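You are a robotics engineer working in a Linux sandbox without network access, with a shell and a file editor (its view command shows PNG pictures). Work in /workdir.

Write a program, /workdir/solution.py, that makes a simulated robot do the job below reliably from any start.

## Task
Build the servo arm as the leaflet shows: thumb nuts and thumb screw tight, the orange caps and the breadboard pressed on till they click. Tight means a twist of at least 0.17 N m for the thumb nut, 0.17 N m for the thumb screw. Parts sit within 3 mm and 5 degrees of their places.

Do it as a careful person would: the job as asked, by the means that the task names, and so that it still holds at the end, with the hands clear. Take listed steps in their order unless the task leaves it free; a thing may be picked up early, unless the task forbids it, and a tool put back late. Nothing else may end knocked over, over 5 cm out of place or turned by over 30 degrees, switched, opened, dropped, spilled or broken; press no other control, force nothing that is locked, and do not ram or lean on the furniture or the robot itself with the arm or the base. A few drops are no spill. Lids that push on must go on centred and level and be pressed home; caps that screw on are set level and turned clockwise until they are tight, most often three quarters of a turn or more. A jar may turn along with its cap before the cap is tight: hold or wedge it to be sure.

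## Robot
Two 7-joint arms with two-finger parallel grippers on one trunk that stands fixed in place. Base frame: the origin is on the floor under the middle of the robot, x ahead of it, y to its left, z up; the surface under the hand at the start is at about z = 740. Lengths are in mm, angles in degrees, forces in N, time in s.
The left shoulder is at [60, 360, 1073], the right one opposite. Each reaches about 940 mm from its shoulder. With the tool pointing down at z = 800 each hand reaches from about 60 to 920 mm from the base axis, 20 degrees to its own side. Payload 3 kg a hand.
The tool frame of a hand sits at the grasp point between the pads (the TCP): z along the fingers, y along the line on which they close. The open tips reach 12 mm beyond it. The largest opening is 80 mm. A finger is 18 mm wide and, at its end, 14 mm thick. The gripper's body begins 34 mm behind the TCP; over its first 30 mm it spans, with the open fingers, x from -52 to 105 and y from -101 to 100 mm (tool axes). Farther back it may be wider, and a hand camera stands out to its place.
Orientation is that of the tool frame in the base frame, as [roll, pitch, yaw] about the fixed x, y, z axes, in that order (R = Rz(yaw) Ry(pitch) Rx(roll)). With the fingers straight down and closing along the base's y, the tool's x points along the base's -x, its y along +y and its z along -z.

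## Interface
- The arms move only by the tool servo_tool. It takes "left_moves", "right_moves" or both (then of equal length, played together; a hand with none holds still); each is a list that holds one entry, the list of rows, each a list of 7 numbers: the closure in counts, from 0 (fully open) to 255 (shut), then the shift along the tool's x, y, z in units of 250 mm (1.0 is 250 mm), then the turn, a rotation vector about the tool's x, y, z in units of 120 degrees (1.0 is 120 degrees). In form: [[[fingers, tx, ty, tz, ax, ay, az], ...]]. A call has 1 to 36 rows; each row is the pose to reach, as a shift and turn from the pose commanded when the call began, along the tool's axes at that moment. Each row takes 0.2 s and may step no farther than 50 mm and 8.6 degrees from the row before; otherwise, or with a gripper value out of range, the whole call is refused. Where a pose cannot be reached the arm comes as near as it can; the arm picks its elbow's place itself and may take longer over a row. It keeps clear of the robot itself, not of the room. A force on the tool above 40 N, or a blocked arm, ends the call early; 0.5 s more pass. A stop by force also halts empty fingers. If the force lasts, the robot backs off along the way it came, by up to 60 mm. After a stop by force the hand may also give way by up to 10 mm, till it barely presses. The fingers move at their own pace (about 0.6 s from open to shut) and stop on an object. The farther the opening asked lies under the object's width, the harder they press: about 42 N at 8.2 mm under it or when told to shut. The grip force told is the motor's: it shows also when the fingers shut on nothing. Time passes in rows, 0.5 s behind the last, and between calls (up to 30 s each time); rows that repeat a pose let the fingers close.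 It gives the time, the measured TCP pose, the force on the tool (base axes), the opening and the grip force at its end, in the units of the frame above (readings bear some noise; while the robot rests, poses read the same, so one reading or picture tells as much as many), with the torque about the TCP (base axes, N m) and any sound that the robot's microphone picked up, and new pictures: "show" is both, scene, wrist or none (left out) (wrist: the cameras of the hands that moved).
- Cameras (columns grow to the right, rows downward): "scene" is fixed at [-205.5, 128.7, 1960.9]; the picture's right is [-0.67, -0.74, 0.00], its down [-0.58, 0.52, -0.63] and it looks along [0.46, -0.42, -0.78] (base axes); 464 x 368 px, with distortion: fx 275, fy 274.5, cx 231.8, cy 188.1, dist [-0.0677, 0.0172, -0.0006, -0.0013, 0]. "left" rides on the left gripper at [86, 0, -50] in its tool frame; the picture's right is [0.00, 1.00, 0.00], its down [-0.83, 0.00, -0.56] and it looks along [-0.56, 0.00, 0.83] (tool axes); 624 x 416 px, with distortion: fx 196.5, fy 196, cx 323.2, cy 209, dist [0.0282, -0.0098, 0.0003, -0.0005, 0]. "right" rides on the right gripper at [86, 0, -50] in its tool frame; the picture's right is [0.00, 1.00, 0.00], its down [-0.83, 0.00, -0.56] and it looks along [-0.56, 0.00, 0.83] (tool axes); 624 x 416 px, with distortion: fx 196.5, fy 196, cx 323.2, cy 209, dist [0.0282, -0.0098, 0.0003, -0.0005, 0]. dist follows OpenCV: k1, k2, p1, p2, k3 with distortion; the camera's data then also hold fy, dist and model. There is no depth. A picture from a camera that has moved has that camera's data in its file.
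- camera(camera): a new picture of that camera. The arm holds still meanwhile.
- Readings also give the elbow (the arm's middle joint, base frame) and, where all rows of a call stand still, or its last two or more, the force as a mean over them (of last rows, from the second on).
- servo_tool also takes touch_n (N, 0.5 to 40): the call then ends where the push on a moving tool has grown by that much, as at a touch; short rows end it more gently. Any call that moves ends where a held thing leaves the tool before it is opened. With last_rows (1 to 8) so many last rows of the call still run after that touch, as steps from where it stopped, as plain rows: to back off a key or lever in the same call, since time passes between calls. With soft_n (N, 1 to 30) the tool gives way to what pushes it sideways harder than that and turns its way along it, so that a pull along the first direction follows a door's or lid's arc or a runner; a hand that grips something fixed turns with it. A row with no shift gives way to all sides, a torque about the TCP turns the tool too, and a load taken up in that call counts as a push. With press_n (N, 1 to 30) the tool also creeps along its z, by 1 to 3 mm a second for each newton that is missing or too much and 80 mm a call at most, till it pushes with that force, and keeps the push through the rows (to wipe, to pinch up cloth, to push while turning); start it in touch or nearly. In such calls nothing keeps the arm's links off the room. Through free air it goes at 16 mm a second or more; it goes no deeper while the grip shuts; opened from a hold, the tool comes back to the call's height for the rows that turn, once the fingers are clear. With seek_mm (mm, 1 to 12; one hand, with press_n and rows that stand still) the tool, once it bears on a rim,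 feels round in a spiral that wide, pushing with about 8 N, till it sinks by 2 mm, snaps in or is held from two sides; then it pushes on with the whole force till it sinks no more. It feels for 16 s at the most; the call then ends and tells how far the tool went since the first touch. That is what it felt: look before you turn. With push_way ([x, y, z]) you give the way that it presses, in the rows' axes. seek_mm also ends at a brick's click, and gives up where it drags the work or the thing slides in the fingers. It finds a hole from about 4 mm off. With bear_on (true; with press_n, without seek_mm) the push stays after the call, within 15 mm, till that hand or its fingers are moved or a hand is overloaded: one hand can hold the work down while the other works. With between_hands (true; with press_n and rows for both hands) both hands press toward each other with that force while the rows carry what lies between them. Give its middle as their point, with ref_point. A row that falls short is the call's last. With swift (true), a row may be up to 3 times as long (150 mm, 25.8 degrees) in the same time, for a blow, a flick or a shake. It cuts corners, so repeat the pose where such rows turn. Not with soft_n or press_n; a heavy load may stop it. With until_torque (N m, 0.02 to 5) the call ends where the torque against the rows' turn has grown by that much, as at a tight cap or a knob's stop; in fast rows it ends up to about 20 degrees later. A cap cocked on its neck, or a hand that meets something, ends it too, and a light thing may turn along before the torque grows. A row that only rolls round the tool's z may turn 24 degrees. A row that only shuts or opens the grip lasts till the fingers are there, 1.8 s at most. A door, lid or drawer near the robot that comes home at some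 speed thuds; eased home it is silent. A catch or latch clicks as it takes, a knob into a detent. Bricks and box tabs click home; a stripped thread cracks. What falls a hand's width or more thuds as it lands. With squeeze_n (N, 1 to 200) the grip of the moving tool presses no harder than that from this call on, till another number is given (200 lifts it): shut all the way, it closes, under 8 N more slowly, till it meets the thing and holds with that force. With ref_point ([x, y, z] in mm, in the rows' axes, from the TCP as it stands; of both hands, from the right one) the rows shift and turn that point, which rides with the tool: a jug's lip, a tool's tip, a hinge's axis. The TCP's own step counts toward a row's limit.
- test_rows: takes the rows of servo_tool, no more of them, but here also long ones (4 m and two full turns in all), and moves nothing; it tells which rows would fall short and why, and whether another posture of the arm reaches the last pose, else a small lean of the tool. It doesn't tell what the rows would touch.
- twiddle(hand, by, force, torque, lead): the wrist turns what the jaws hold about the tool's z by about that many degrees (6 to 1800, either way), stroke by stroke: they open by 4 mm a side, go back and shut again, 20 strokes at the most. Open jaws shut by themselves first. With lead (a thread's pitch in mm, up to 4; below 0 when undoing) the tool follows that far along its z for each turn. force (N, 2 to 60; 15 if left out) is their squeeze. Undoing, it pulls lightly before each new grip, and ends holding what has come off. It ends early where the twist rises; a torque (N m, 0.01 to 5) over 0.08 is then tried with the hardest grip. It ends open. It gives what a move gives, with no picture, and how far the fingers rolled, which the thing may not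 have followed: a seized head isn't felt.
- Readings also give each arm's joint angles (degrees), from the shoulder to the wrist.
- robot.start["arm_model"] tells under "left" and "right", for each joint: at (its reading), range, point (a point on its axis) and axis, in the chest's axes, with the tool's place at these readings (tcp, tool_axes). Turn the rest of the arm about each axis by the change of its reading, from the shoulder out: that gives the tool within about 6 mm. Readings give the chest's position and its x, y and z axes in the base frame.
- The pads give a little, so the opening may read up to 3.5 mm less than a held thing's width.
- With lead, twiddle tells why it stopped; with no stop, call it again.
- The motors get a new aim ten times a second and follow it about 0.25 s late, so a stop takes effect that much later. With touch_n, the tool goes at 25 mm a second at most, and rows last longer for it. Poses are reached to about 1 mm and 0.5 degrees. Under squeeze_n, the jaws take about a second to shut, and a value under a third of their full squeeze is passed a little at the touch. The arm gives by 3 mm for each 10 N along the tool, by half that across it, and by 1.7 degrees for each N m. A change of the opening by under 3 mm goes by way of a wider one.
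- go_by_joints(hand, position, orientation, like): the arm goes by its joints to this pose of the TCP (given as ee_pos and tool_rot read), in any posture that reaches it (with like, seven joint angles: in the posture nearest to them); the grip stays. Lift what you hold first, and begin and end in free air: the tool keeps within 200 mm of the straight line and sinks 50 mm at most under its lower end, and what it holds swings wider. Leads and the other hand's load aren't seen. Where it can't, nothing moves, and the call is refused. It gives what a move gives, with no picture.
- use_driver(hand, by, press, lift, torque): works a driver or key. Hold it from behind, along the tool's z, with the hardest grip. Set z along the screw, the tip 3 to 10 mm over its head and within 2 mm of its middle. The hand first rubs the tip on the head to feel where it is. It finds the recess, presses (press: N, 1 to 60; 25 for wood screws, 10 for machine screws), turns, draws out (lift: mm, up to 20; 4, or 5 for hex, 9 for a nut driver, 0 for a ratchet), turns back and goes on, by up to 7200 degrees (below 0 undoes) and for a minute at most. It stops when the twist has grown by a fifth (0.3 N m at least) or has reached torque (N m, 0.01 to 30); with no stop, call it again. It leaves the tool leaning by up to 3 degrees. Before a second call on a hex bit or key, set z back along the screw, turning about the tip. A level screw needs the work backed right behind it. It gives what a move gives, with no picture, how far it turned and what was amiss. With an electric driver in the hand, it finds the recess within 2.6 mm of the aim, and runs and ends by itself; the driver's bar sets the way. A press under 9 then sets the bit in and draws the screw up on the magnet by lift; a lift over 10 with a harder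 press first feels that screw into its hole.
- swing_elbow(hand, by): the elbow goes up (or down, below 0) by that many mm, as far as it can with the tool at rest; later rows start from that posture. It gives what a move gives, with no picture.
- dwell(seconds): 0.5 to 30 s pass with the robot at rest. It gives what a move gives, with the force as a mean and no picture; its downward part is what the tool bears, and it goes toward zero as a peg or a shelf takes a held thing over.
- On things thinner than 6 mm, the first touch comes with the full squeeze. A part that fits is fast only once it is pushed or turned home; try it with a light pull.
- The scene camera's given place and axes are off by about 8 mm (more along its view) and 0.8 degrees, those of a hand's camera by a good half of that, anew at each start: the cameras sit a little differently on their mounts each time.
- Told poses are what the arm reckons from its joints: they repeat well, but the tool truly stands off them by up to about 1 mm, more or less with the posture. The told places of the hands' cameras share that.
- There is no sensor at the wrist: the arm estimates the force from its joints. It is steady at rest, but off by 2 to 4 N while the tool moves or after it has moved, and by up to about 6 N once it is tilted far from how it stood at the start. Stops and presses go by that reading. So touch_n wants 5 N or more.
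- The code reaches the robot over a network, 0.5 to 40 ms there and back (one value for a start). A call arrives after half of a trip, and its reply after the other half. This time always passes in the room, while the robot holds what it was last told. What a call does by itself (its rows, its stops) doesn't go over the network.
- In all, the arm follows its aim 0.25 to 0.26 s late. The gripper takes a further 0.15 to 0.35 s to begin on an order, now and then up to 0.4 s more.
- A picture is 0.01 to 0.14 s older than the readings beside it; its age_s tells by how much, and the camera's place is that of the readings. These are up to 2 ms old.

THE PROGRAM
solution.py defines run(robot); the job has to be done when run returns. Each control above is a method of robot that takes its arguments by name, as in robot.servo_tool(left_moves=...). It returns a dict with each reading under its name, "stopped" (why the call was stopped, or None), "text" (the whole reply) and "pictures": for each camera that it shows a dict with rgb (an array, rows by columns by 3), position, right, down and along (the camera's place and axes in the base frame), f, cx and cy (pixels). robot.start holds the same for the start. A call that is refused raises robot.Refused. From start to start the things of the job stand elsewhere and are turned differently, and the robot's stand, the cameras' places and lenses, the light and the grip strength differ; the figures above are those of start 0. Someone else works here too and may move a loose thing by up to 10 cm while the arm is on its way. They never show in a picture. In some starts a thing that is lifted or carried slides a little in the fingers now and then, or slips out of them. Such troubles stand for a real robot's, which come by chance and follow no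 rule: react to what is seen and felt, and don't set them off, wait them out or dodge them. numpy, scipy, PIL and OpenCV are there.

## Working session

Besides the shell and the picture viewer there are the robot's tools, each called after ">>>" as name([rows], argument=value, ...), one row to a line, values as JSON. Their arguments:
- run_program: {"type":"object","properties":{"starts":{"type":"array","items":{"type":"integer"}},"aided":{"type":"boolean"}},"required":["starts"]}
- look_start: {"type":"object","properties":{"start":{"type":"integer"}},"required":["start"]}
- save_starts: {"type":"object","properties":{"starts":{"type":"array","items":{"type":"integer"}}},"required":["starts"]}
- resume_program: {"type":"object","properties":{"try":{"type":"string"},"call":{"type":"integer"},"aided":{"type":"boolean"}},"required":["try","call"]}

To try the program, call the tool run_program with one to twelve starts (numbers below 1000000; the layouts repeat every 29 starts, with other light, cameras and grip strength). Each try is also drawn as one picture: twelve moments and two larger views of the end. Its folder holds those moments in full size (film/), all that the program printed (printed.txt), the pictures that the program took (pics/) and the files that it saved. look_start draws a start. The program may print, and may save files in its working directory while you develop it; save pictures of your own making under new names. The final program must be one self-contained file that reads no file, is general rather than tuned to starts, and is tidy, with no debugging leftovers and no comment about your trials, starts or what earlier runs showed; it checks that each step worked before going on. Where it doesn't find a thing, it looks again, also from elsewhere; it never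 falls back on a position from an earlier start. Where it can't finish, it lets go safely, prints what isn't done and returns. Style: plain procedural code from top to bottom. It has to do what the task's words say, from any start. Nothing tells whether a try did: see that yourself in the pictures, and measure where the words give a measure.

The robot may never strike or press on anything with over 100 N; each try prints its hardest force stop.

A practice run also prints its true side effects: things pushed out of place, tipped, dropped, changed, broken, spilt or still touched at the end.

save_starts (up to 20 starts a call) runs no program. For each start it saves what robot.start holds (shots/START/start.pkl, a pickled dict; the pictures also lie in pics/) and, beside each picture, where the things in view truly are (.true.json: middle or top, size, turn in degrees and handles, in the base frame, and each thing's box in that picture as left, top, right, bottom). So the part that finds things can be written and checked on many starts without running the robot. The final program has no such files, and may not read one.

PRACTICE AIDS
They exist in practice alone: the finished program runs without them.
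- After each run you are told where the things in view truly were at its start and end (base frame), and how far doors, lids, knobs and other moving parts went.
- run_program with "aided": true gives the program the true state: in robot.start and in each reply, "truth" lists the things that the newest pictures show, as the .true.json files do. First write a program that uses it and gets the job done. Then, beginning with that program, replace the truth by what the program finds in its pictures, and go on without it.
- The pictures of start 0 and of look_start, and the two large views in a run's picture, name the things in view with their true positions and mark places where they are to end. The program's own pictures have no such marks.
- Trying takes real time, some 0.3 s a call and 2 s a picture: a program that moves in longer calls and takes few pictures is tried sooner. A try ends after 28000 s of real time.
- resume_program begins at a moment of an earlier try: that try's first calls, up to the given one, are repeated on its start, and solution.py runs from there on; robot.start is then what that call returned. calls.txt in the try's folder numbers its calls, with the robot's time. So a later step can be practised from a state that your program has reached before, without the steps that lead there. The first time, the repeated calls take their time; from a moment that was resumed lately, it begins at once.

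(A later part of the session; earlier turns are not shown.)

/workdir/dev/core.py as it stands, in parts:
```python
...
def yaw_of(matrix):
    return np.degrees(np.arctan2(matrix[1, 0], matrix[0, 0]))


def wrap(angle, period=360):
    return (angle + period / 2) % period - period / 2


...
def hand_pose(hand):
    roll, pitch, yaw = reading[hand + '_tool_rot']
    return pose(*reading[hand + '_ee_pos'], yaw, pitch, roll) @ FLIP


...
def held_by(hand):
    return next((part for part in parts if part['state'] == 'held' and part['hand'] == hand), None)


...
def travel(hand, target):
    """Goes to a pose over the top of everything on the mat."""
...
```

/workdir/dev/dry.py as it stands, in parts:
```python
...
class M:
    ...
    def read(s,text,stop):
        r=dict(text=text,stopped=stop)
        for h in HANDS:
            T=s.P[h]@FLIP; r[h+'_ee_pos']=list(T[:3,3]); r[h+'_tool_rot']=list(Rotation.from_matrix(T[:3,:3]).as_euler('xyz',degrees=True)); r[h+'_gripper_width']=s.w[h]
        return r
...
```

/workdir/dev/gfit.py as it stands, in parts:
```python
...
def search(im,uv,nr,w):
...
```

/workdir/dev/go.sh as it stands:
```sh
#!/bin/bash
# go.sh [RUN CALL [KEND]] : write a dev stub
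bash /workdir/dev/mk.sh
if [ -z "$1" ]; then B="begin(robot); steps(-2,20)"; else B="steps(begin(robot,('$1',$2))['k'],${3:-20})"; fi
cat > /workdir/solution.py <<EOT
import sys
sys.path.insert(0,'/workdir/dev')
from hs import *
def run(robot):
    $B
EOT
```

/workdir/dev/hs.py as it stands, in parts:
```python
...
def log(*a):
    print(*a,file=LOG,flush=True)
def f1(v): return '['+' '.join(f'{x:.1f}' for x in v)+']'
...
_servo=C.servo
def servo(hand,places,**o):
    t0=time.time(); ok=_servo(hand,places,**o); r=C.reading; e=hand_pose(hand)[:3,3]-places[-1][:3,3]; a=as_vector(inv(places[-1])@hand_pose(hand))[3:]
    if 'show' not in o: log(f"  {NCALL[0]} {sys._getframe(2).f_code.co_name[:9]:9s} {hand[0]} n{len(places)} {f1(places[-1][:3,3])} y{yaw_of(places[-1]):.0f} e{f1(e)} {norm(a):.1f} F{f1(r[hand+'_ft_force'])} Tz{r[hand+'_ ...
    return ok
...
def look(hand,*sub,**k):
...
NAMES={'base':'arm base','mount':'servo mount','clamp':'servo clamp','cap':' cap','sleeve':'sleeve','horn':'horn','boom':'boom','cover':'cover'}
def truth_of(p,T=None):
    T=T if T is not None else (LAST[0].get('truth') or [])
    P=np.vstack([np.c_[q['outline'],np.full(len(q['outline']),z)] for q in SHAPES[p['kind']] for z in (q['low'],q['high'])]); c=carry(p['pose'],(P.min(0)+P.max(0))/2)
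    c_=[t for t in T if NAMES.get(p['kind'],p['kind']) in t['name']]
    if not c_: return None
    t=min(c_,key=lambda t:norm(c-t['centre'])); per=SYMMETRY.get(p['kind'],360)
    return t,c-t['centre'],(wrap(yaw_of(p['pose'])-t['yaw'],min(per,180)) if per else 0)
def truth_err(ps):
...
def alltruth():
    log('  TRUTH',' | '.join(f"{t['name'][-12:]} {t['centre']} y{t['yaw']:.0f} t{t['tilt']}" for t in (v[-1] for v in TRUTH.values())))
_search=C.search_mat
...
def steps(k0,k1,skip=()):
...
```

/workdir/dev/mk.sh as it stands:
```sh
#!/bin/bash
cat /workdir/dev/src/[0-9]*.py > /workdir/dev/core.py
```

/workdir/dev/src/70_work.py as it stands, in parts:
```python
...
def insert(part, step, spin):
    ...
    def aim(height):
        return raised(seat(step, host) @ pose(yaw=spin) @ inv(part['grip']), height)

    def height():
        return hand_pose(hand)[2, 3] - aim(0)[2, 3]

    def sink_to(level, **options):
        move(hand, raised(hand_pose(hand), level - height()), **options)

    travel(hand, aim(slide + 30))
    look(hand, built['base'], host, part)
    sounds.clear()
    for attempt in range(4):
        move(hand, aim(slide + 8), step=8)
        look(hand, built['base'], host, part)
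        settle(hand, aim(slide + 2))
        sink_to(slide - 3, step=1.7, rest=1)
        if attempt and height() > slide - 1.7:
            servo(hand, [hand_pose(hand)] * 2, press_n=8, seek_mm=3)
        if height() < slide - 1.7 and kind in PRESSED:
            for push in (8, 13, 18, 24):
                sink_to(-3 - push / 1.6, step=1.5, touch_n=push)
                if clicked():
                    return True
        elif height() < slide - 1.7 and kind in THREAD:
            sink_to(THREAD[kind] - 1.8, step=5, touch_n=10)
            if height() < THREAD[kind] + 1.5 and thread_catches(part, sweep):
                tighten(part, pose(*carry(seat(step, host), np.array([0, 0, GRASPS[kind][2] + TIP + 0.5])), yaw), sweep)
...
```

```bash
cd /workdir; awk '/=== clamp/{f=1} f' runs/025_start6/log.txt | tail -n +150 > /tmp/x.txt; sed -n '1,7p;60,73p' /tmp/x.txt | cut -c1-200; echo ...; grep -E 'LOOK' /tmp/x.txt | grep -oE 'LOOK [0-9]+|SUB base [0-9.]+ d\[[^]]*\]|T-base\[[^]]*\]-?[0-9]+( tilt[0-9]+)?' | paste -s -d' ' | sed 's/LOOK/\nL/g' | grep base | cut -c1-100 | tail -32
```

```text
  374 move      l n5 [767.9 42.9 817.3] y50 e[-0.5 0.2 2.1] 0.1 F[-2.9 -0.1 3.1] Tz0.00 w23.4/39.0 t562 5.5s 
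    ! 375 servo_tool the left tool went since the first touch: [-0.3, 0.0, 0.1] | stopped in row 2 (left hand): it sank and bears again, or is held from two sides; the commanded pose is now the measur
  375 try_step  l n2 [767.4 43.1 819.4] y50 e[-0.2 0.0 0.0] 0.6 F[3.2 -3.1 -2.7] Tz0.08 w23.4/39.1 t567 18.3s {'press_n': 8, 'seek_mm': 3}
  376 move      l n1 [767.2 43.1 826.3] y50 e[-0.1 0.0 0.1] 0.1 F[-0.3 -1.1 -1.8] Tz0.03 w23.4/39.6 t568 3.3s 
  377 move      l n1 [767.1 43.1 843.3] y50 e[-0.8 -0.4 -0.7] 0.0 F[-0.7 -0.8 0.0] Tz0.00 w23.4/38.9 t568 1.2s 
  378 move      l n16 [618.1 89.3 843.3] y-75 e[0.3 0.1 0.9] 0.4 F[-1.0 -0.4 -0.9] Tz0.01 w23.4/39.0 t572 7.8s 
  SEARCH thumb nut 379 missing ['thumb nut']
  440 insert    l n1 [767.1 42.3 821.1] y50 e[0.0 -0.0 0.5] 0.2 F[-1.3 -1.1 -1.7] Tz0.08 w23.4/38.9 t659 3.1s 
  441 move      l n5 [767.1 42.3 816.2] y50 e[-0.4 -0.4 2.2] 0.1 F[-1.6 0.4 3.1] Tz0.15 w23.4/38.7 t661 5.2s 
    ! 442 servo_tool the left tool went since the first touch: [-0.1, 0.0, -0.1] | stopped in row 2 (left hand): it sank and bears again, or is held from two sides; the commanded pose is now the measu
  442 try_step  l n2 [766.7 41.9 818.4] y50 e[-0.1 0.0 -0.1] 0.6 F[2.0 -1.3 -1.3] Tz0.01 w23.4/39.1 t665 21.8s {'press_n': 8, 'seek_mm': 3}
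  443 move      l n1 [766.6 41.9 825.2] y50 e[-0.4 0.2 -0.2] 0.1 F[0.2 -1.2 -2.0] Tz0.01 w23.4/39.1 t666 3.1s 
  444 move      l n1 [766.9 42.3 827.2] y50 e[-0.0 -0.1 0.8] 0.3 F[-0.6 -0.7 -0.9] Tz-0.03 w23.4/39.2 t666 1.1s 
  LOOK 445 dz0.16 mat749.7 SUB base 0.95 d[0.2 0.0 0.1]; clamp:90; mount:87; count:83; count:79; pan s:83; HELD thumb nut 0.88 d[-0.1 0.0 0.0] r[0.1 0.3 0.0]; T-base[0.1 -0.7 0.4]-0; T-thumb[0.1 -0.4 
  446 move      l n2 [766.9 42.1 821.4] y50 e[-0.0 0.2 -0.3] 0.4 F[0.5 -2.3 -1.9] Tz0.14 w23.4/39.1 t668 2.5s 
  447 move      l n4 [766.9 42.3 816.4] y50 e[-0.2 -0.4 2.0] 0.0 F[-1.5 -1.8 2.9] Tz0.07 w23.4/38.6 t670 4.9s 
    ! 448 servo_tool the left tool went since the first touch: [-0.1, 0.0, 0.0] | stopped in row 2 (left hand): it sank and bears again, or is held from two sides; the commanded pose is now the measur
  448 try_step  l n2 [766.7 41.9 818.4] y50 e[0.0 0.0 0.0] 0.5 F[2.0 -4.2 -3.4] Tz0.02 w23.4/38.8 t674 26.9s {'press_n': 8, 'seek_mm': 3}
  449 move      l n1 [766.7 41.9 825.4] y50 e[-0.5 0.6 0.0] 0.0 F[-1.8 -1.3 -2.6] Tz0.10 w23.4/38.9 t674 5.0s 
  450 move      l n1 [766.2 42.5 842.4] y50 e[0.3 -0.2 0.4] 0.1 F[-0.5 -1.1 -1.0] Tz0.08 w23.4/38.7 t675 1.2s 
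  SEARCH thumb nut 451 missing ['thumb nut']
...
L 419 SUB base 0.95 d[0.2 -0.1 -0.1] T-base[0.2 -0.3 0.1]-0 
L 421 SUB base 0.94 d[0.2 -0.2 0.0] T-base[0.0 -0.5 0.4]-0 
L 430 SUB base 0.95 d[0.1 0.0 0.0] T-base[0.0 -0.5 0.5]-0 
L 437 SUB base 0.95 d[-0.1 0.0 0.0] T-base[0.1 -0.5 0.2]-0 
L 445 SUB base 0.95 d[0.2 0.0 0.1] T-base[0.1 -0.7 0.4]-0 
L 493 SUB base 0.94 d[-0.3 -0.0 -0.0] T-base[0.0 -0.4 0.4]-0 
L 495 SUB base 0.94 d[0.0 -0.0 -0.0] T-base[-0.0 -0.4 0.4]-0 
L 501 SUB base 0.95 d[-0.1 -0.1 0.1] T-base[-0.1 -0.4 0.3]-0 
L 511 SUB base 0.95 d[-0.3 0.4 0.0] T-base[0.2 -0.1 0.4]-0 
L 517 SUB base 0.46 d[2.2 -3.8 -0.3] T-base[-2.5 1.7 -17.3]-0 tilt7 
L 543 SUB base 0.19 d[3.3 -3.3 -0.5] T-base[3.8 15.7 -3.1]0 tilt3 
L 545 SUB base 0.18 d[3.3 0.7 -0.1] T-base[4.4 12.4 -3.6]0 tilt3 
L 554 SUB base 0.19 d[10.4 0.2 0.3] T-base[4.3 2.0 -3.5]1 tilt3 
L 564 SUB base 0.20 d[0.6 -2.7 -0.7] T-base[6.6 3.5 -3.7]3 tilt3 
L 574 SUB base 0.17 d[2.1 -7.3 -3.1] T-base[4.3 -2.3 -2.8]1 tilt3 
L 604 SUB base 0.23 d[0.0 -0.8 -0.2] T-base[3.6 -0.6 -2.7]2 tilt3 
L 606 SUB base 0.15 d[0.5 -0.1 -0.3] T-base[3.5 -1.1 -2.4]2 tilt3 
L 615 SUB base 0.19 d[0.5 0.1 -0.3] T-base[3.6 -0.6 -2.0]2 tilt3 
L 622 SUB base 0.18 d[-0.0 -1.3 -0.4] T-base[3.3 -0.4 -1.7]1 tilt3 
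L 628 SUB base 0.19 d[0.1 -0.1 -0.1] T-base[3.2 -0.5 -1.8]1 tilt3 
L 654 SUB base 0.72 d[2.1 2.9 4.1] T-base[-1.4 0.7 -2.0]-1 tilt4 
L 656 SUB base 0.84 d[0.3 0.2 0.2] T-base[-1.2 0.3 -2.1]-0 tilt4 
L 665 SUB base 0.84 d[-0.3 -0.0 0.1] T-base[-1.3 0.6 -2.2]-0 tilt4 
L 672 SUB base 0.78 d[1.5 3.5 0.9] T-base[-1.9 0.9 -2.0]-0 tilt3 
L 678 SUB base 0.20 d[1.0 1.6 0.1] T-base[3.7 -0.2 -1.8]2 tilt3 
```

```bash
cd /workdir; grep -nE '^  (    ! )?(37[7-9]|45[0-1]|51[1-9]|52[0-2]) |^    ! (37[7-9]|45[01]|51[1-9]|52[0-2]) ' runs/025_start6/log.txt | cut -c1-260; sed -n '377,380p;449,452p;511,517p' runs/025_start6/calls.txt | cut -c1-250
```

```text
394:  377 move      l n1 [767.1 43.1 843.3] y50 e[-0.8 -0.4 -0.7] 0.0 F[-0.7 -0.8 0.0] Tz0.00 w23.4/38.9 t568 1.2s 
395:  378 move      l n16 [618.1 89.3 843.3] y-75 e[0.3 0.1 0.9] 0.4 F[-1.0 -0.4 -0.9] Tz0.01 w23.4/39.0 t572 7.8s 
461:  450 move      l n1 [766.2 42.5 842.4] y50 e[0.3 -0.2 0.4] 0.1 F[-0.5 -1.1 -1.0] Tz0.08 w23.4/38.7 t675 1.2s 
515:  512 move      l n2 [767.7 43.4 821.9] y50 e[-0.1 -0.3 -0.6] 0.2 F[1.3 -0.9 -2.8] Tz0.16 w23.4/38.8 t764 3.3s 
516:  513 move      l n4 [767.6 43.1 816.9] y50 e[-0.1 0.0 1.6] 0.0 F[0.5 -0.9 0.9] Tz0.17 w23.4/38.9 t766 6.4s 
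517:    ! 514 servo_tool the left tool went since the first touch: [-0.1, 0.0, 0.0] | stopped in row 2 (left hand): it sank and bears again, or is held from two sides; the commanded pose is now the measured one
518:  514 try_step  l n2 [767.5 43.1 818.5] y50 e[-0.1 0.0 -0.1] 0.5 F[3.6 -2.7 -0.8] Tz0.08 w23.4/38.6 t770 20.5s {'press_n': 8, 'seek_mm': 3}
519:  515 move      l n1 [767.4 43.1 825.9] y50 e[-0.7 0.6 -6.0] 0.1 F[3.5 -2.7 -11.1] Tz0.05 w23.4/38.9 t770 3.4s 
520:  516 move      l n2 [767.7 43.4 827.9] y50 e[0.1 -1.0 2.0] 0.4 F[1.2 -0.7 -11.5] Tz0.05 w23.7/38.7 t771 6.2s 
522:  518 move      l n2 [764.2 41.1 822.2] y50 e[-0.0 -1.1 3.5] 0.5 F[-1.2 -2.8 -5.7] Tz0.00 w23.4/38.9 t773 6.9s 
523:  519 insert    l n1 [764.2 40.8 823.3] y50 e[-0.0 -0.8 2.3] 0.5 F[-1.3 -5.0 -2.3] Tz0.01 w23.4/39.3 t774 3.7s 
524:  520 insert    l n1 [764.2 40.8 823.2] y50 e[0.3 -1.0 1.5] 0.4 F[-0.5 -5.9 0.8] Tz-0.03 w23.4/38.6 t775 3.6s 
525:  521 insert    l n1 [764.3 40.7 823.0] y50 e[0.2 -1.0 1.4] 0.3 F[0.5 -8.3 0.6] Tz0.12 w23.4/38.8 t775 3.8s 
526:  522 insert    l n1 [764.3 40.7 822.9] y50 e[0.2 -1.0 1.0] 0.2 F[-0.2 -9.8 3.4] Tz0.00 w23.4/38.4 t776 4.2s 
377 568.5 s servo_tool
378 572.3 s servo_tool
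379 573.4 s servo_tool
380 576.0 s servo_tool
449 674.5 s servo_tool
450 675.4 s servo_tool
451 679.2 s servo_tool
452 681.8 s servo_tool
511 763.3 s servo_tool
512 764.5 s servo_tool
513 765.8 s servo_tool
514 769.5 s servo_tool
515 770.2 s servo_tool
516 771.2 s servo_tool
517 771.9 s servo_tool
```

```bash
cd /workdir; nproc; python3 - <<'E'
import re
p='dev/src/70_work.py'; s=open(p).read()
s=s.replace("""    travel(hand, aim(slide + 30))
    look(hand, built['base'], host, part)
    sounds.clear()
""","""    mouth = max(slide - 1.7, THREAD.get(kind, 0) + 1.5)
    travel(hand, aim(slide + 30))
    look(hand, built['base'], host, part)
    sounds.clear()
""")
s=s.replace("height() > slide - 1.7","height() > mouth").replace("height() < slide - 1.7","height() < mouth")
open(p,'w').write(s)
p='dev/hs.py'; s=open(p).read()
s=s.replace("""{t['centre']} y{t['yaw']:.0f} t{t['tilt']}""","""{t.get('centre')} y{t.get('yaw',0):.0f} t{t.get('tilt')}""").replace("""wrap(yaw_of(p['pose'])-t['yaw'],""","""wrap(yaw_of(p['pose'])-t.get('yaw',0),""")
s=s.replace("""if NAMES.get(p['kind'],p['kind']) in t['name']]""","""if NAMES.get(p['kind'],p['kind']) in t['name'] and 'centre' in t]""")
s=s.replace("""    t0=time.time(); ok=_servo(hand,places,**o); r=C.reading;""","""    t0=time.time(); ld=held_by(hand)
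    try: ok=_servo(hand,places,**o)
    except C.Dropped: log('  DROPPED',ld['kind'],NCALL[0],'hand at',f1(hand_pose(hand)[:3,3]),'rows',len(places),'to',f1(places[-1][:3,3]),'t',C.reading['time']); raise
    r=C.reading;""")
open(p,'w').write(s)
E
grep -n "mouth" dev/src/70_work.py; bash dev/go.sh; cat solution.py; grep -hE 'HELD' runs/02[2-5]_start*/log.txt | grep -oE 'HELD [a-z ]+ [0-9.]+ d\[[^]]*\] r\[[^]]*\]' | awk '{n=NF; z=$(n-3); gsub(/\]/,"",z); if (z<-1.5||z>1.5) print}'; for f in runs/02[2-5]_start*/log.txt; do echo $f $(grep -c '===' $f) $(grep -c 'SEARCH' $f) $(grep -oE 'HELD [a-z ]+ [0-9.]+ d\[[^]]*\] r\[[^]]*\]' $f | awk '{n=NF; z=$(n-3); gsub(/\]/,"",z); if (z<-1.5||z>1.5) print}' | wc -l); done
```

```text
2
154:    mouth = max(slide - 1.7, THREAD.get(kind, 0) + 1.5)
163:        if attempt and height() > mouth:
165:        if height() < mouth and kind in PRESSED:
170:        elif height() < mouth and kind in THREAD:
175:        elif height() < mouth:
import sys
sys.path.insert(0,'/workdir/dev')
from hs import *
def run(robot):
    begin(robot); steps(-2,20)
HELD claw servo 0.65 d[-0.1 0.2 -0.1] r[-0.0 0.1 -0.1]
HELD cover 0.89 d[0.0 -0.0 -0.0] r[0.6 -0.2 -0.1]
HELD breadboard 0.77 d[0.1 -0.0 -0.0] r[-0.1 0.0 -0.0]
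HELD mount 0.74 d[0.2 -0.1 -0.0] r[-0.0 -0.2 0.2]
HELD clamp 0.81 d[0.1 0.1 -0.0] r[0.1 -0.0 -0.1]
HELD clamp 0.87 d[0.1 0.0 -0.0] r[0.0 -0.0 -0.0]
HELD clamp 0.87 d[0.1 0.0 -0.0] r[-0.0 -0.0 -0.0]
HELD thumb screw 0.55 d[-0.1 -0.0 -0.0] r[-0.1 0.1 -0.0]
HELD right claw finger 0.77 d[-0.0 -0.0 -0.0] r[0.0 -0.0 0.1]
HELD cap 0.67 d[2.9 0.0 -0.3] r[0.1 -9.6 0.0]
HELD cap 0.76 d[-0.0 0.0 -0.0] r[0.0 0.1 0.0]
HELD sleeve 0.62 d[0.1 -0.0 -0.0] r[-0.0 -0.1 -0.0]
HELD glide post 0.79 d[0.1 -0.1 -0.0] r[-0.1 -0.1 0.0]
HELD mount 0.82 d[0.2 0.0 -0.1] r[0.0 -0.0 -0.0]
HELD pan servo 0.46 d[0.1 -0.2 -0.1] r[-0.2 -0.0 -0.1]
HELD clamp 0.80 d[0.1 -0.0 -0.2] r[-0.0 -0.1 0.0]
HELD clamp 0.77 d[0.1 0.0 -0.1] r[0.1 0.1 -0.1]
HELD clamp 0.76 d[0.1 -0.0 -0.1] r[0.0 -0.1 -0.0]
HELD thumb nut 0.83 d[0.0 0.0 -0.0] r[-0.2 -0.2 0.0]
HELD thumb nut 0.75 d[-0.0 0.0 -0.0] r[0.0 0.1 0.0]
HELD claw servo 0.57 d[-0.2 -0.2 -0.1] r[-0.1 0.2 0.1]
HELD claw servo 0.61 d[-0.0 0.1 -0.0] r[0.1 0.1 -0.0]
HELD left claw finger 0.65 d[-0.2 -0.1 -0.2] r[-0.2 0.0 -0.1]
HELD left claw finger 0.71 d[-0.1 -0.1 -0.1] r[-0.2 0.1 -0.1]
HELD sleeve 0.79 d[-0.0 -0.0 -0.0] r[-0.0 0.0 -0.0]
HELD glide post 0.75 d[-0.0 0.4 -0.0] r[0.2 -0.0 -0.0]
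HELD glide post 0.78 d[-0.0 -0.0 -0.0] r[-0.1 0.0 0.0]
HELD sleeve 0.69 d[0.0 0.0 -0.0] r[0.0 -0.1 0.0]
HELD glide post 0.74 d[0.0 -0.1 -0.0] r[-0.1 -0.1 0.0]
HELD glide post 0.78 d[0.1 -0.0 -0.0] r[-0.0 -0.1 0.0]
HELD mount 0.82 d[0.2 -0.1 -0.0] r[-0.0 -0.1 0.1]
HELD pan servo 0.47 d[0.2 -0.0 -0.0] r[0.1 -0.2 -0.1]
HELD pan servo 0.45 d[0.2 -0.1 -0.0] r[-0.0 -0.3 -0.1]
HELD clamp 0.78 d[0.1 -0.0 -0.1] r[0.2 0.0 0.0]
HELD clamp 0.82 d[0.1 0.0 -0.1] r[0.0 -0.1 0.0]
HELD clamp 0.80 d[0.1 0.0 -0.0] r[0.0 0.1 0.0]
HELD clamp 0.81 d[-0.0 -0.0 -0.0] r[-0.1 0.1 -0.1]
HELD thumb nut 0.76 d[-0.0 -0.0 -0.1] r[-0.0 -0.0 0.0]
HELD thumb nut 0.71 d[0.0 0.1 -0.0] r[0.2 -0.1 0.0]
HELD horn 0.55 d[0.0 -0.1 -0.1] r[-0.5 -0.0 -0.0]
HELD horn 0.56 d[0.0 -0.1 -0.1] r[-0.4 -0.1 -0.0]
HELD cover 0.83 d[-0.0 -0.0 -0.0] r[-0.1 0.2 0.0]
HELD cap 0.71 d[-0.0 -0.0 -0.0] r[-0.0 -0.0 0.0]
HELD cap 0.71 d[0.0 0.0 -0.0] r[0.1 -0.0 0.0]
HELD cap 0.68 d[1.2 0.0 -0.2] r[0.1 -3.7 0.0]
HELD thumb screw 0.55 d[-0.3 0.0 -0.2] r[0.0 0.4 0.0]
HELD thumb screw 0.62 d[-0.1 -0.0 -0.1] r[0.0 0.1 0.0]
HELD thumb screw 0.57 d[-0.1 -0.0 -0.0] r[-0.0 0.2 0.0]
HELD thumb screw 0.65 d[-0.1 -0.0 -0.0] r[-0.0 0.2 0.0]
HELD thumb screw 0.61 d[-0.0 0.0 -0.0] r[-0.0 0.1 0.0]
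HELD glide post 0.71 d[-0.0 -0.0 -0.0] r[-0.0 0.0 0.0]
HELD mount 0.68 d[0.1 -0.0 -0.0] r[-0.0 -0.1 -0.0]
HELD clamp 0.87 d[0.2 0.0 -0.1] r[-0.0 -0.1 0.1]
HELD clamp 0.71 d[-0.1 0.1 -0.1] r[0.1 0.0 0.0]
HELD thumb nut 0.85 d[-0.0 0.0 -0.0] r[-0.1 0.1 0.0]
HELD thumb nut 0.81 d[-0.0 0.0 -0.0] r[-0.0 0.1 0.0]
HELD thumb nut 0.83 d[-0.1 -0.0 -0.0] r[-0.0 0.1 0.0]
HELD thumb nut 0.85 d[-0.1 -0.0 -0.0] r[-0.2 0.1 0.0]
HELD thumb nut 0.83 d[-0.2 0.0 -0.2] r[-0.0 0.2 0.0]
HELD thumb nut 0.84 d[-0.1 0.0 -0.0] r[0.0 0.2 0.0]
HELD thumb nut 0.83 d[-0.2 -0.0 -0.1] r[-0.1 0.4 0.0]
HELD thumb nut 0.83 d[-0.1 0.0 -0.1] r[-0.1 0.3 0.0]
HELD thumb nut 0.83 d[-0.0 0.0 -0.0] r[0.0 0.1 0.0]
HELD thumb nut 0.83 d[-0.1 -0.0 -0.0] r[-0.1 0.2 0.0]
HELD thumb nut 0.82 d[-0.1 -0.0 -0.0] r[-0.1 0.2 0.0]
HELD thumb nut 0.78 d[-0.1 -0.0 -0.0] r[-0.0 0.3 0.0]
HELD thumb nut 0.82 d[-0.3 0.1 -0.3] r[0.1 0.4 0.0]
HELD thumb nut 0.82 d[-0.0 0.0 -0.0] r[0.0 0.1 0.0]
HELD thumb nut 0.82 d[-0.1 -0.0 -0.1] r[0.1 0.1 0.0]
HELD thumb nut 0.81 d[-0.1 -0.0 -0.1] r[-0.1 0.2 0.0]
HELD thumb nut 0.81 d[-0.1 -0.0 -0.1] r[-0.1 0.3 0.0]
HELD thumb nut 0.78 d[-0.3 0.1 -0.3] r[0.0 0.4 0.0]
HELD thumb nut 0.81 d[-0.1 0.1 -0.0] r[0.0 0.2 0.0]
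HELD thumb nut 0.82 d[-0.2 0.0 -0.2] r[0.0 0.2 0.0]
HELD thumb nut 0.83 d[-0.1 0.0 -0.0] r[0.0 0.2 0.0]
HELD thumb nut 0.86 d[-0.1 0.0 -0.1] r[0.1 0.2 0.0]
HELD thumb nut 0.85 d[-0.1 0.1 -0.1] r[0.2 0.4 0.0]
HELD thumb nut 0.86 d[-0.0 0.1 -0.0] r[0.3 0.2 0.0]
HELD thumb nut 0.85 d[-0.2 0.0 -0.2] r[0.0 0.3 0.0]
HELD thumb nut 0.66 d[-0.0 0.1 -0.0] r[0.1 0.0 0.0]
HELD thumb nut 0.68 d[0.0 0.0 -0.0] r[0.1 -0.0 0.0]
HELD thumb screw 0.51 d[-0.1 -0.1 -0.0] r[-0.1 0.1 0.0]
HELD counterweight 0.72 d[-0.1 0.0 -0.0] r[0.0 0.2 0.0]
HELD glide post 0.78 d[0.1 -0.0 -0.0] r[0.0 -0.2 -0.0]
HELD mount 0.86 d[0.0 -0.0 -0.0] r[0.0 -0.0 -0.0]
HELD clamp 0.82 d[-0.1 0.0 -0.1] r[-0.0 0.2 0.0]
HELD clamp 0.83 d[0.0 -0.0 -0.0] r[-0.0 -0.0 0.0]
HELD thumb nut 0.82 d[-0.1 -0.1 -0.1] r[-0.1 0.1 0.0]
HELD thumb nut 0.83 d[-0.1 0.1 -0.1] r[0.1 0.1 0.0]
HELD thumb nut 0.86 d[-0.0 0.0 -0.0] r[-0.1 0.1 0.0]
HELD thumb nut 0.82 d[-0.0 -0.0 -0.0] r[-0.2 0.1 0.0]
HELD thumb nut 0.85 d[-0.1 0.0 -0.0] r[-0.1 0.2 0.0]
HELD thumb nut 0.88 d[-0.1 0.0 -0.1] r[-0.1 0.3 0.0]
HELD thumb nut 0.88 d[-0.0 -0.0 -0.0] r[-0.1 0.1 0.0]
HELD thumb nut 0.90 d[-0.1 -0.0 -0.1] r[0.0 0.2 0.0]
HELD thumb nut 0.86 d[-0.0 -0.0 -0.0] r[-0.1 0.1 0.0]
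HELD thumb nut 0.90 d[-0.0 -0.0 -0.0] r[-0.1 0.1 0.0]
HELD thumb nut 0.84 d[-0.4 0.0 -0.4] r[-0.1 0.4 0.0]
HELD thumb nut 0.88 d[-0.1 0.0 -0.1] r[-0.1 0.1 0.0]
HELD thumb nut 0.88 d[0.0 -0.0 -0.0] r[-0.1 -0.0 0.0]
HELD thumb nut 0.86 d[-0.1 0.0 -0.0] r[0.0 0.3 0.0]
HELD thumb nut 0.84 d[-0.1 0.1 -0.0] r[0.0 0.3 0.0]
HELD thumb nut 0.85 d[-0.0 0.0 -0.0] r[-0.1 0.1 0.0]
HELD thumb nut 0.84 d[-0.1 0.0 -0.1] r[-0.0 0.3 0.0]
HELD thumb nut 0.83 d[-0.1 -0.0 -0.0] r[-0.1 0.2 0.0]
HELD thumb nut 0.85 d[-0.1 0.0 -0.0] r[0.1 0.3 0.0]
HELD thumb nut 0.81 d[-0.4 0.1 -0.4] r[-0.1 0.5 0.0]
HELD thumb nut 0.88 d[-0.0 0.0 -0.0] r[-0.0 0.1 0.0]
HELD thumb nut 0.83 d[-0.0 0.0 -0.0] r[-0.0 0.2 0.0]
HELD thumb nut 0.85 d[-0.2 -0.0 -0.2] r[-0.0 0.3 0.0]
HELD thumb nut 0.86 d[-0.1 0.0 -0.0] r[0.0 0.3 0.0]
HELD thumb nut 0.85 d[-0.3 0.0 -0.3] r[-0.0 0.4 0.0]
HELD thumb nut 0.86 d[-0.0 -0.0 -0.0] r[-0.1 0.1 0.0]
HELD thumb nut 0.85 d[-0.1 0.0 -0.1] r[0.0 0.3 0.0]
HELD thumb nut 0.87 d[-0.2 -0.0 -0.2] r[-0.0 0.3 0.0]
HELD thumb nut 0.86 d[-0.2 0.1 -0.2] r[0.0 0.4 0.0]
HELD thumb nut 0.86 d[-0.0 0.0 -0.0] r[-0.1 0.1 0.0]
HELD thumb nut 0.87 d[-0.1 0.0 -0.2] r[-0.1 0.1 0.0]
HELD thumb nut 0.88 d[-0.1 0.0 -0.0] r[-0.0 0.3 0.0]
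HELD counterweight 0.69 d[-0.1 0.0 -0.0] r[0.1 0.1 0.0]
HELD counterweight 0.62 d[-0.0 -0.0 -0.0] r[0.0 0.1 0.0]
HELD glide post 0.82 d[0.0 0.2 -0.0] r[0.2 -0.0 -0.0]
HELD glide post 0.72 d[0.0 -0.1 -0.0] r[-0.1 -0.0 0.0]
HELD mount 0.89 d[0.2 0.0 -0.1] r[0.0 0.0 0.0]
HELD mount 0.88 d[0.1 0.0 -0.1] r[-0.0 -0.1 -0.0]
HELD pan servo 0.57 d[0.2 -0.1 -0.0] r[-0.2 -0.2 -0.0]
HELD pan servo 0.61 d[0.2 0.1 -0.1] r[0.2 -0.2 -0.1]
HELD thumb nut 0.87 d[-0.1 0.0 -0.0] r[0.0 0.2 0.0]
HELD thumb nut 0.88 d[-0.2 -0.0 -0.1] r[-0.0 0.4 0.0]
HELD thumb nut 0.89 d[-0.1 -0.0 -0.1] r[-0.0 0.2 0.0]
HELD thumb nut 0.90 d[-0.0 -0.1 -0.0] r[-0.1 0.1 0.0]
HELD thumb nut 0.88 d[-0.0 0.0 -0.0] r[0.0 0.1 0.0]
HELD thumb nut 0.90 d[-0.1 0.0 -0.0] r[0.1 0.5 0.0]
HELD thumb nut 0.85 d[-0.1 0.1 -0.0] r[0.0 0.3 0.0]
HELD thumb nut 0.89 d[-0.0 0.0 -0.0] r[0.1 0.1 0.0]
HELD thumb nut 0.90 d[-0.1 0.0 -0.0] r[0.0 0.3 0.0]
HELD thumb nut 0.88 d[-0.1 0.0 -0.0] r[0.0 0.3 0.0]
HELD thumb nut 0.79 d[-0.1 0.0 -0.0] r[0.0 0.1 0.0]
HELD thumb nut 0.87 d[-0.1 -0.0 -0.1] r[-0.0 0.2 -0.0]
HELD thumb nut 0.83 d[0.0 -0.0 -0.0] r[0.0 0.0 0.0]
HELD thumb nut 0.86 d[-0.0 -0.0 -0.0] r[-0.1 0.0 0.0]
HELD thumb nut 0.85 d[-0.1 -0.0 -0.0] r[-0.0 0.4 0.0]
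HELD thumb nut 0.85 d[-0.0 -0.0 -0.0] r[-0.0 0.1 0.0]
HELD thumb nut 0.89 d[-0.0 0.0 -0.0] r[-0.0 0.0 0.0]
HELD thumb nut 0.74 d[-0.3 0.1 -0.1] r[0.3 0.7 0.0]
HELD thumb nut 0.61 d[-0.2 -0.0 -0.0] r[0.2 0.8 0.0]
HELD thumb nut 0.65 d[-0.2 0.1 -0.1] r[0.3 0.9 -0.0]
HELD glide post 0.79 d[-0.0 -0.1 -0.0] r[-0.2 0.0 0.0]
HELD mount 0.79 d[0.1 0.0 -0.2] r[0.0 -0.1 0.1]
HELD mount 0.78 d[0.1 0.0 -0.1] r[-0.0 -0.0 0.0]
HELD pan servo 0.57 d[0.2 -0.2 -0.0] r[-0.2 -0.2 0.0]
runs/022_start0/log.txt 4 0 3
runs/023_start1/log.txt 22 0 8
runs/023_start2/log.txt 21 1 13
runs/023_start3/log.txt 7 0 3
runs/023_start4/log.txt 20 0 18
runs/024_start0/log.txt 1 1 5
runs/025_start3/log.txt 23 1 32
runs/025_start5/log.txt 11 1 37
runs/025_start6/log.txt 12 2 28
runs/025_start8/log.txt 10 1 4
```

```bash
cd /workdir; cat > dev/sm.py <<'E'
"""sm.py RUNPREFIX : condensed summary of run logs"""
import sys,glob,re
for f in sorted(sum((glob.glob(f'/workdir/runs/{a}*/log.txt') for a in sys.argv[1:]),[])):
    L=open(f).read().split('\n'); last=0; steps=[]; ev=[]
    for l in L:
        m=re.match(r'=== (.*) call (\d+) t (\d+) real (\d+)',l)
        if m and m[1]!='presearch': steps.append(f"{m[1].split()[-1][:4]}{int(m[2])-last}"); last=int(m[2]); tt=m[3],m[4]
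        m=re.search(r'LOOK (\d+).*HELD ([a-z ]+) ([\d.]+) d\[(.*?)\] r\[(.*?)\]',l)
        if m:
            d=[float(x) for x in m[4].split()]; r=[float(x) for x in m[5].split()]
            if abs(d[2])>1.5 or max(map(abs,r))>3 or float(m[3])<.4: ev.append(f"slid@{m[1]} {m[2]} {m[3]} z{d[2]} r{max(r,key=abs)}")
        if 'DROPPED' in l or 'SEARCH' in l or 'FOUND' in l: ev.append(l.strip()[:150])
        if 'Trouble' in l and 'raise' not in l or 'Error' in l: ev.append(l.strip()[:150])
    print(f.split('/')[-2],'DONE' if 'DONE' in L else 'NOT DONE',' '.join(steps),tt if steps else '')
    for e in ev[:14]: print('    ',e)
E
python3 dev/sm.py 023 025 | cut -c1-220
```

```text
023_start1 DONE surv28 base10 coun23 coun23 slee19 slee22 post41 moun18 serv24 clam32 nut51 nut70 horn23 boom42 scre56 serv20 fing31 fing18 cove22 cap23 cap48 brea29 ('1024', '2118')
     slid@586 cap 0.67 z-0.3 r-9.6
     slid@606 cap 0.52 z-1.5 r-17.4
     slid@628 cap 0.61 z1.5 r6.8
023_start2 NOT DONE surv56 base13 coun21 coun25 slee22 slee20 post38 moun64 serv27 clam29 nut48 nut66 horn29 boom39 scre55 serv19 fing20 fing22 cove22 cap33 ('1043', '2073')
     SEARCH mount 209 missing ['mount']
     FOUND [('mount', '[691.2 58.1 757.5]', 89, ['T-mount[0.2 1.1 1.0]0'])] missing []
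     slid@648 cap 0.73 z-2.0 r-17.4
     slid@682 cap 0.65 z-2.2 r-17.5
     core.Trouble: cannot seat the cap
023_start3 NOT DONE surv28 base14 coun22 coun22 slee22 slee24 post39 ('267', '401')
     core.Trouble: cannot get at the mount
023_start4 NOT DONE surv28 base10 coun20 coun25 slee21 slee21 post40 moun22 serv21 clam47 nut56 nut64 horn27 boom41 scre45 serv19 fing24 fing21 cove22 cap40 ('934', '1829')
     slid@588 cap 0.56 z-1.5 r-18.5
     slid@590 cap 0.70 z1.3 r8.0
     slid@626 cap 0.66 z-2.3 r-18.3
     slid@646 cap 0.68 z-0.2 r-3.7
     core.Trouble: cannot seat the cap
025_start3 DONE surv28 base16 coun52 coun21 slee24 slee22 post38 moun23 serv27 clam24 nut392 nut125 horn19 boom37 scre51 serv21 fing21 fing22 cove24 cap18 cap24 brea25 ('1608', '3453')
     SEARCH counterweight 49 missing []
     FOUND [('counterweight', '[748.4 192.5 748.3]', 0, ['T-count[-0.6 0.5 -0.2]0'])] missing []
     slid@628 thumb nut 0.37 z0.0 r-0.0
     slid@1016 cap 0.29 z0.0 r0.0
025_start5 NOT DONE surv28 base10 coun54 coun19 slee19 slee20 post41 moun22 serv23 clam33 ('414', '576')
     SEARCH counterweight 43 missing []
     FOUND [('counterweight', '[734.5 213.7 749.2]', 0, ['T-count[-0.5 0.7 0.7]0'])] missing []
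     core.Trouble: cannot get the thumb nut to its place
025_start6 NOT DONE surv28 base11 coun20 coun24 slee25 slee19 post37 moun21 serv22 clam28 ('364', '490')
     slid@223 clamp 0.90 z-5.0 r0.2
     slid@247 thumb nut 0.91 z-3.5 r0.3
     SEARCH thumb nut 379 missing ['thumb nut']
     FOUND [('thumb nut', '[618.0 90.0 749.7]', 0, ['T-thumb[-0.0 -0.0 0.7]0'])] missing []
     SEARCH thumb nut 451 missing ['thumb nut']
     FOUND [('thumb nut', '[623.3 89.7 749.7]', 0, ['T-thumb[0.3 -0.3 0.7]0'])] missing []
     slid@517 thumb nut 0.35 z0.0 r-0.0
     core.Trouble: cannot get the thumb nut to its place
025_start8 NOT DONE surv28 base11 coun20 coun23 slee22 slee21 post39 moun20 serv24 ('318', '452')
     SEARCH clamp 218 missing ['clamp']
     FOUND [('clamp', '[693.0 -80.8 756.5]', 87, ['T-clamp[0.0 0.2 -0.5]-0'])] missing []
     log('  FOUND',[(p['kind'],f1(p['pose'][:3,3]),round(yaw_of(p['pose'])),truth_err([p])) for p in C.parts if id(p) not in old],'missing',missing_kinds()
     KeyError: 'yaw'
```

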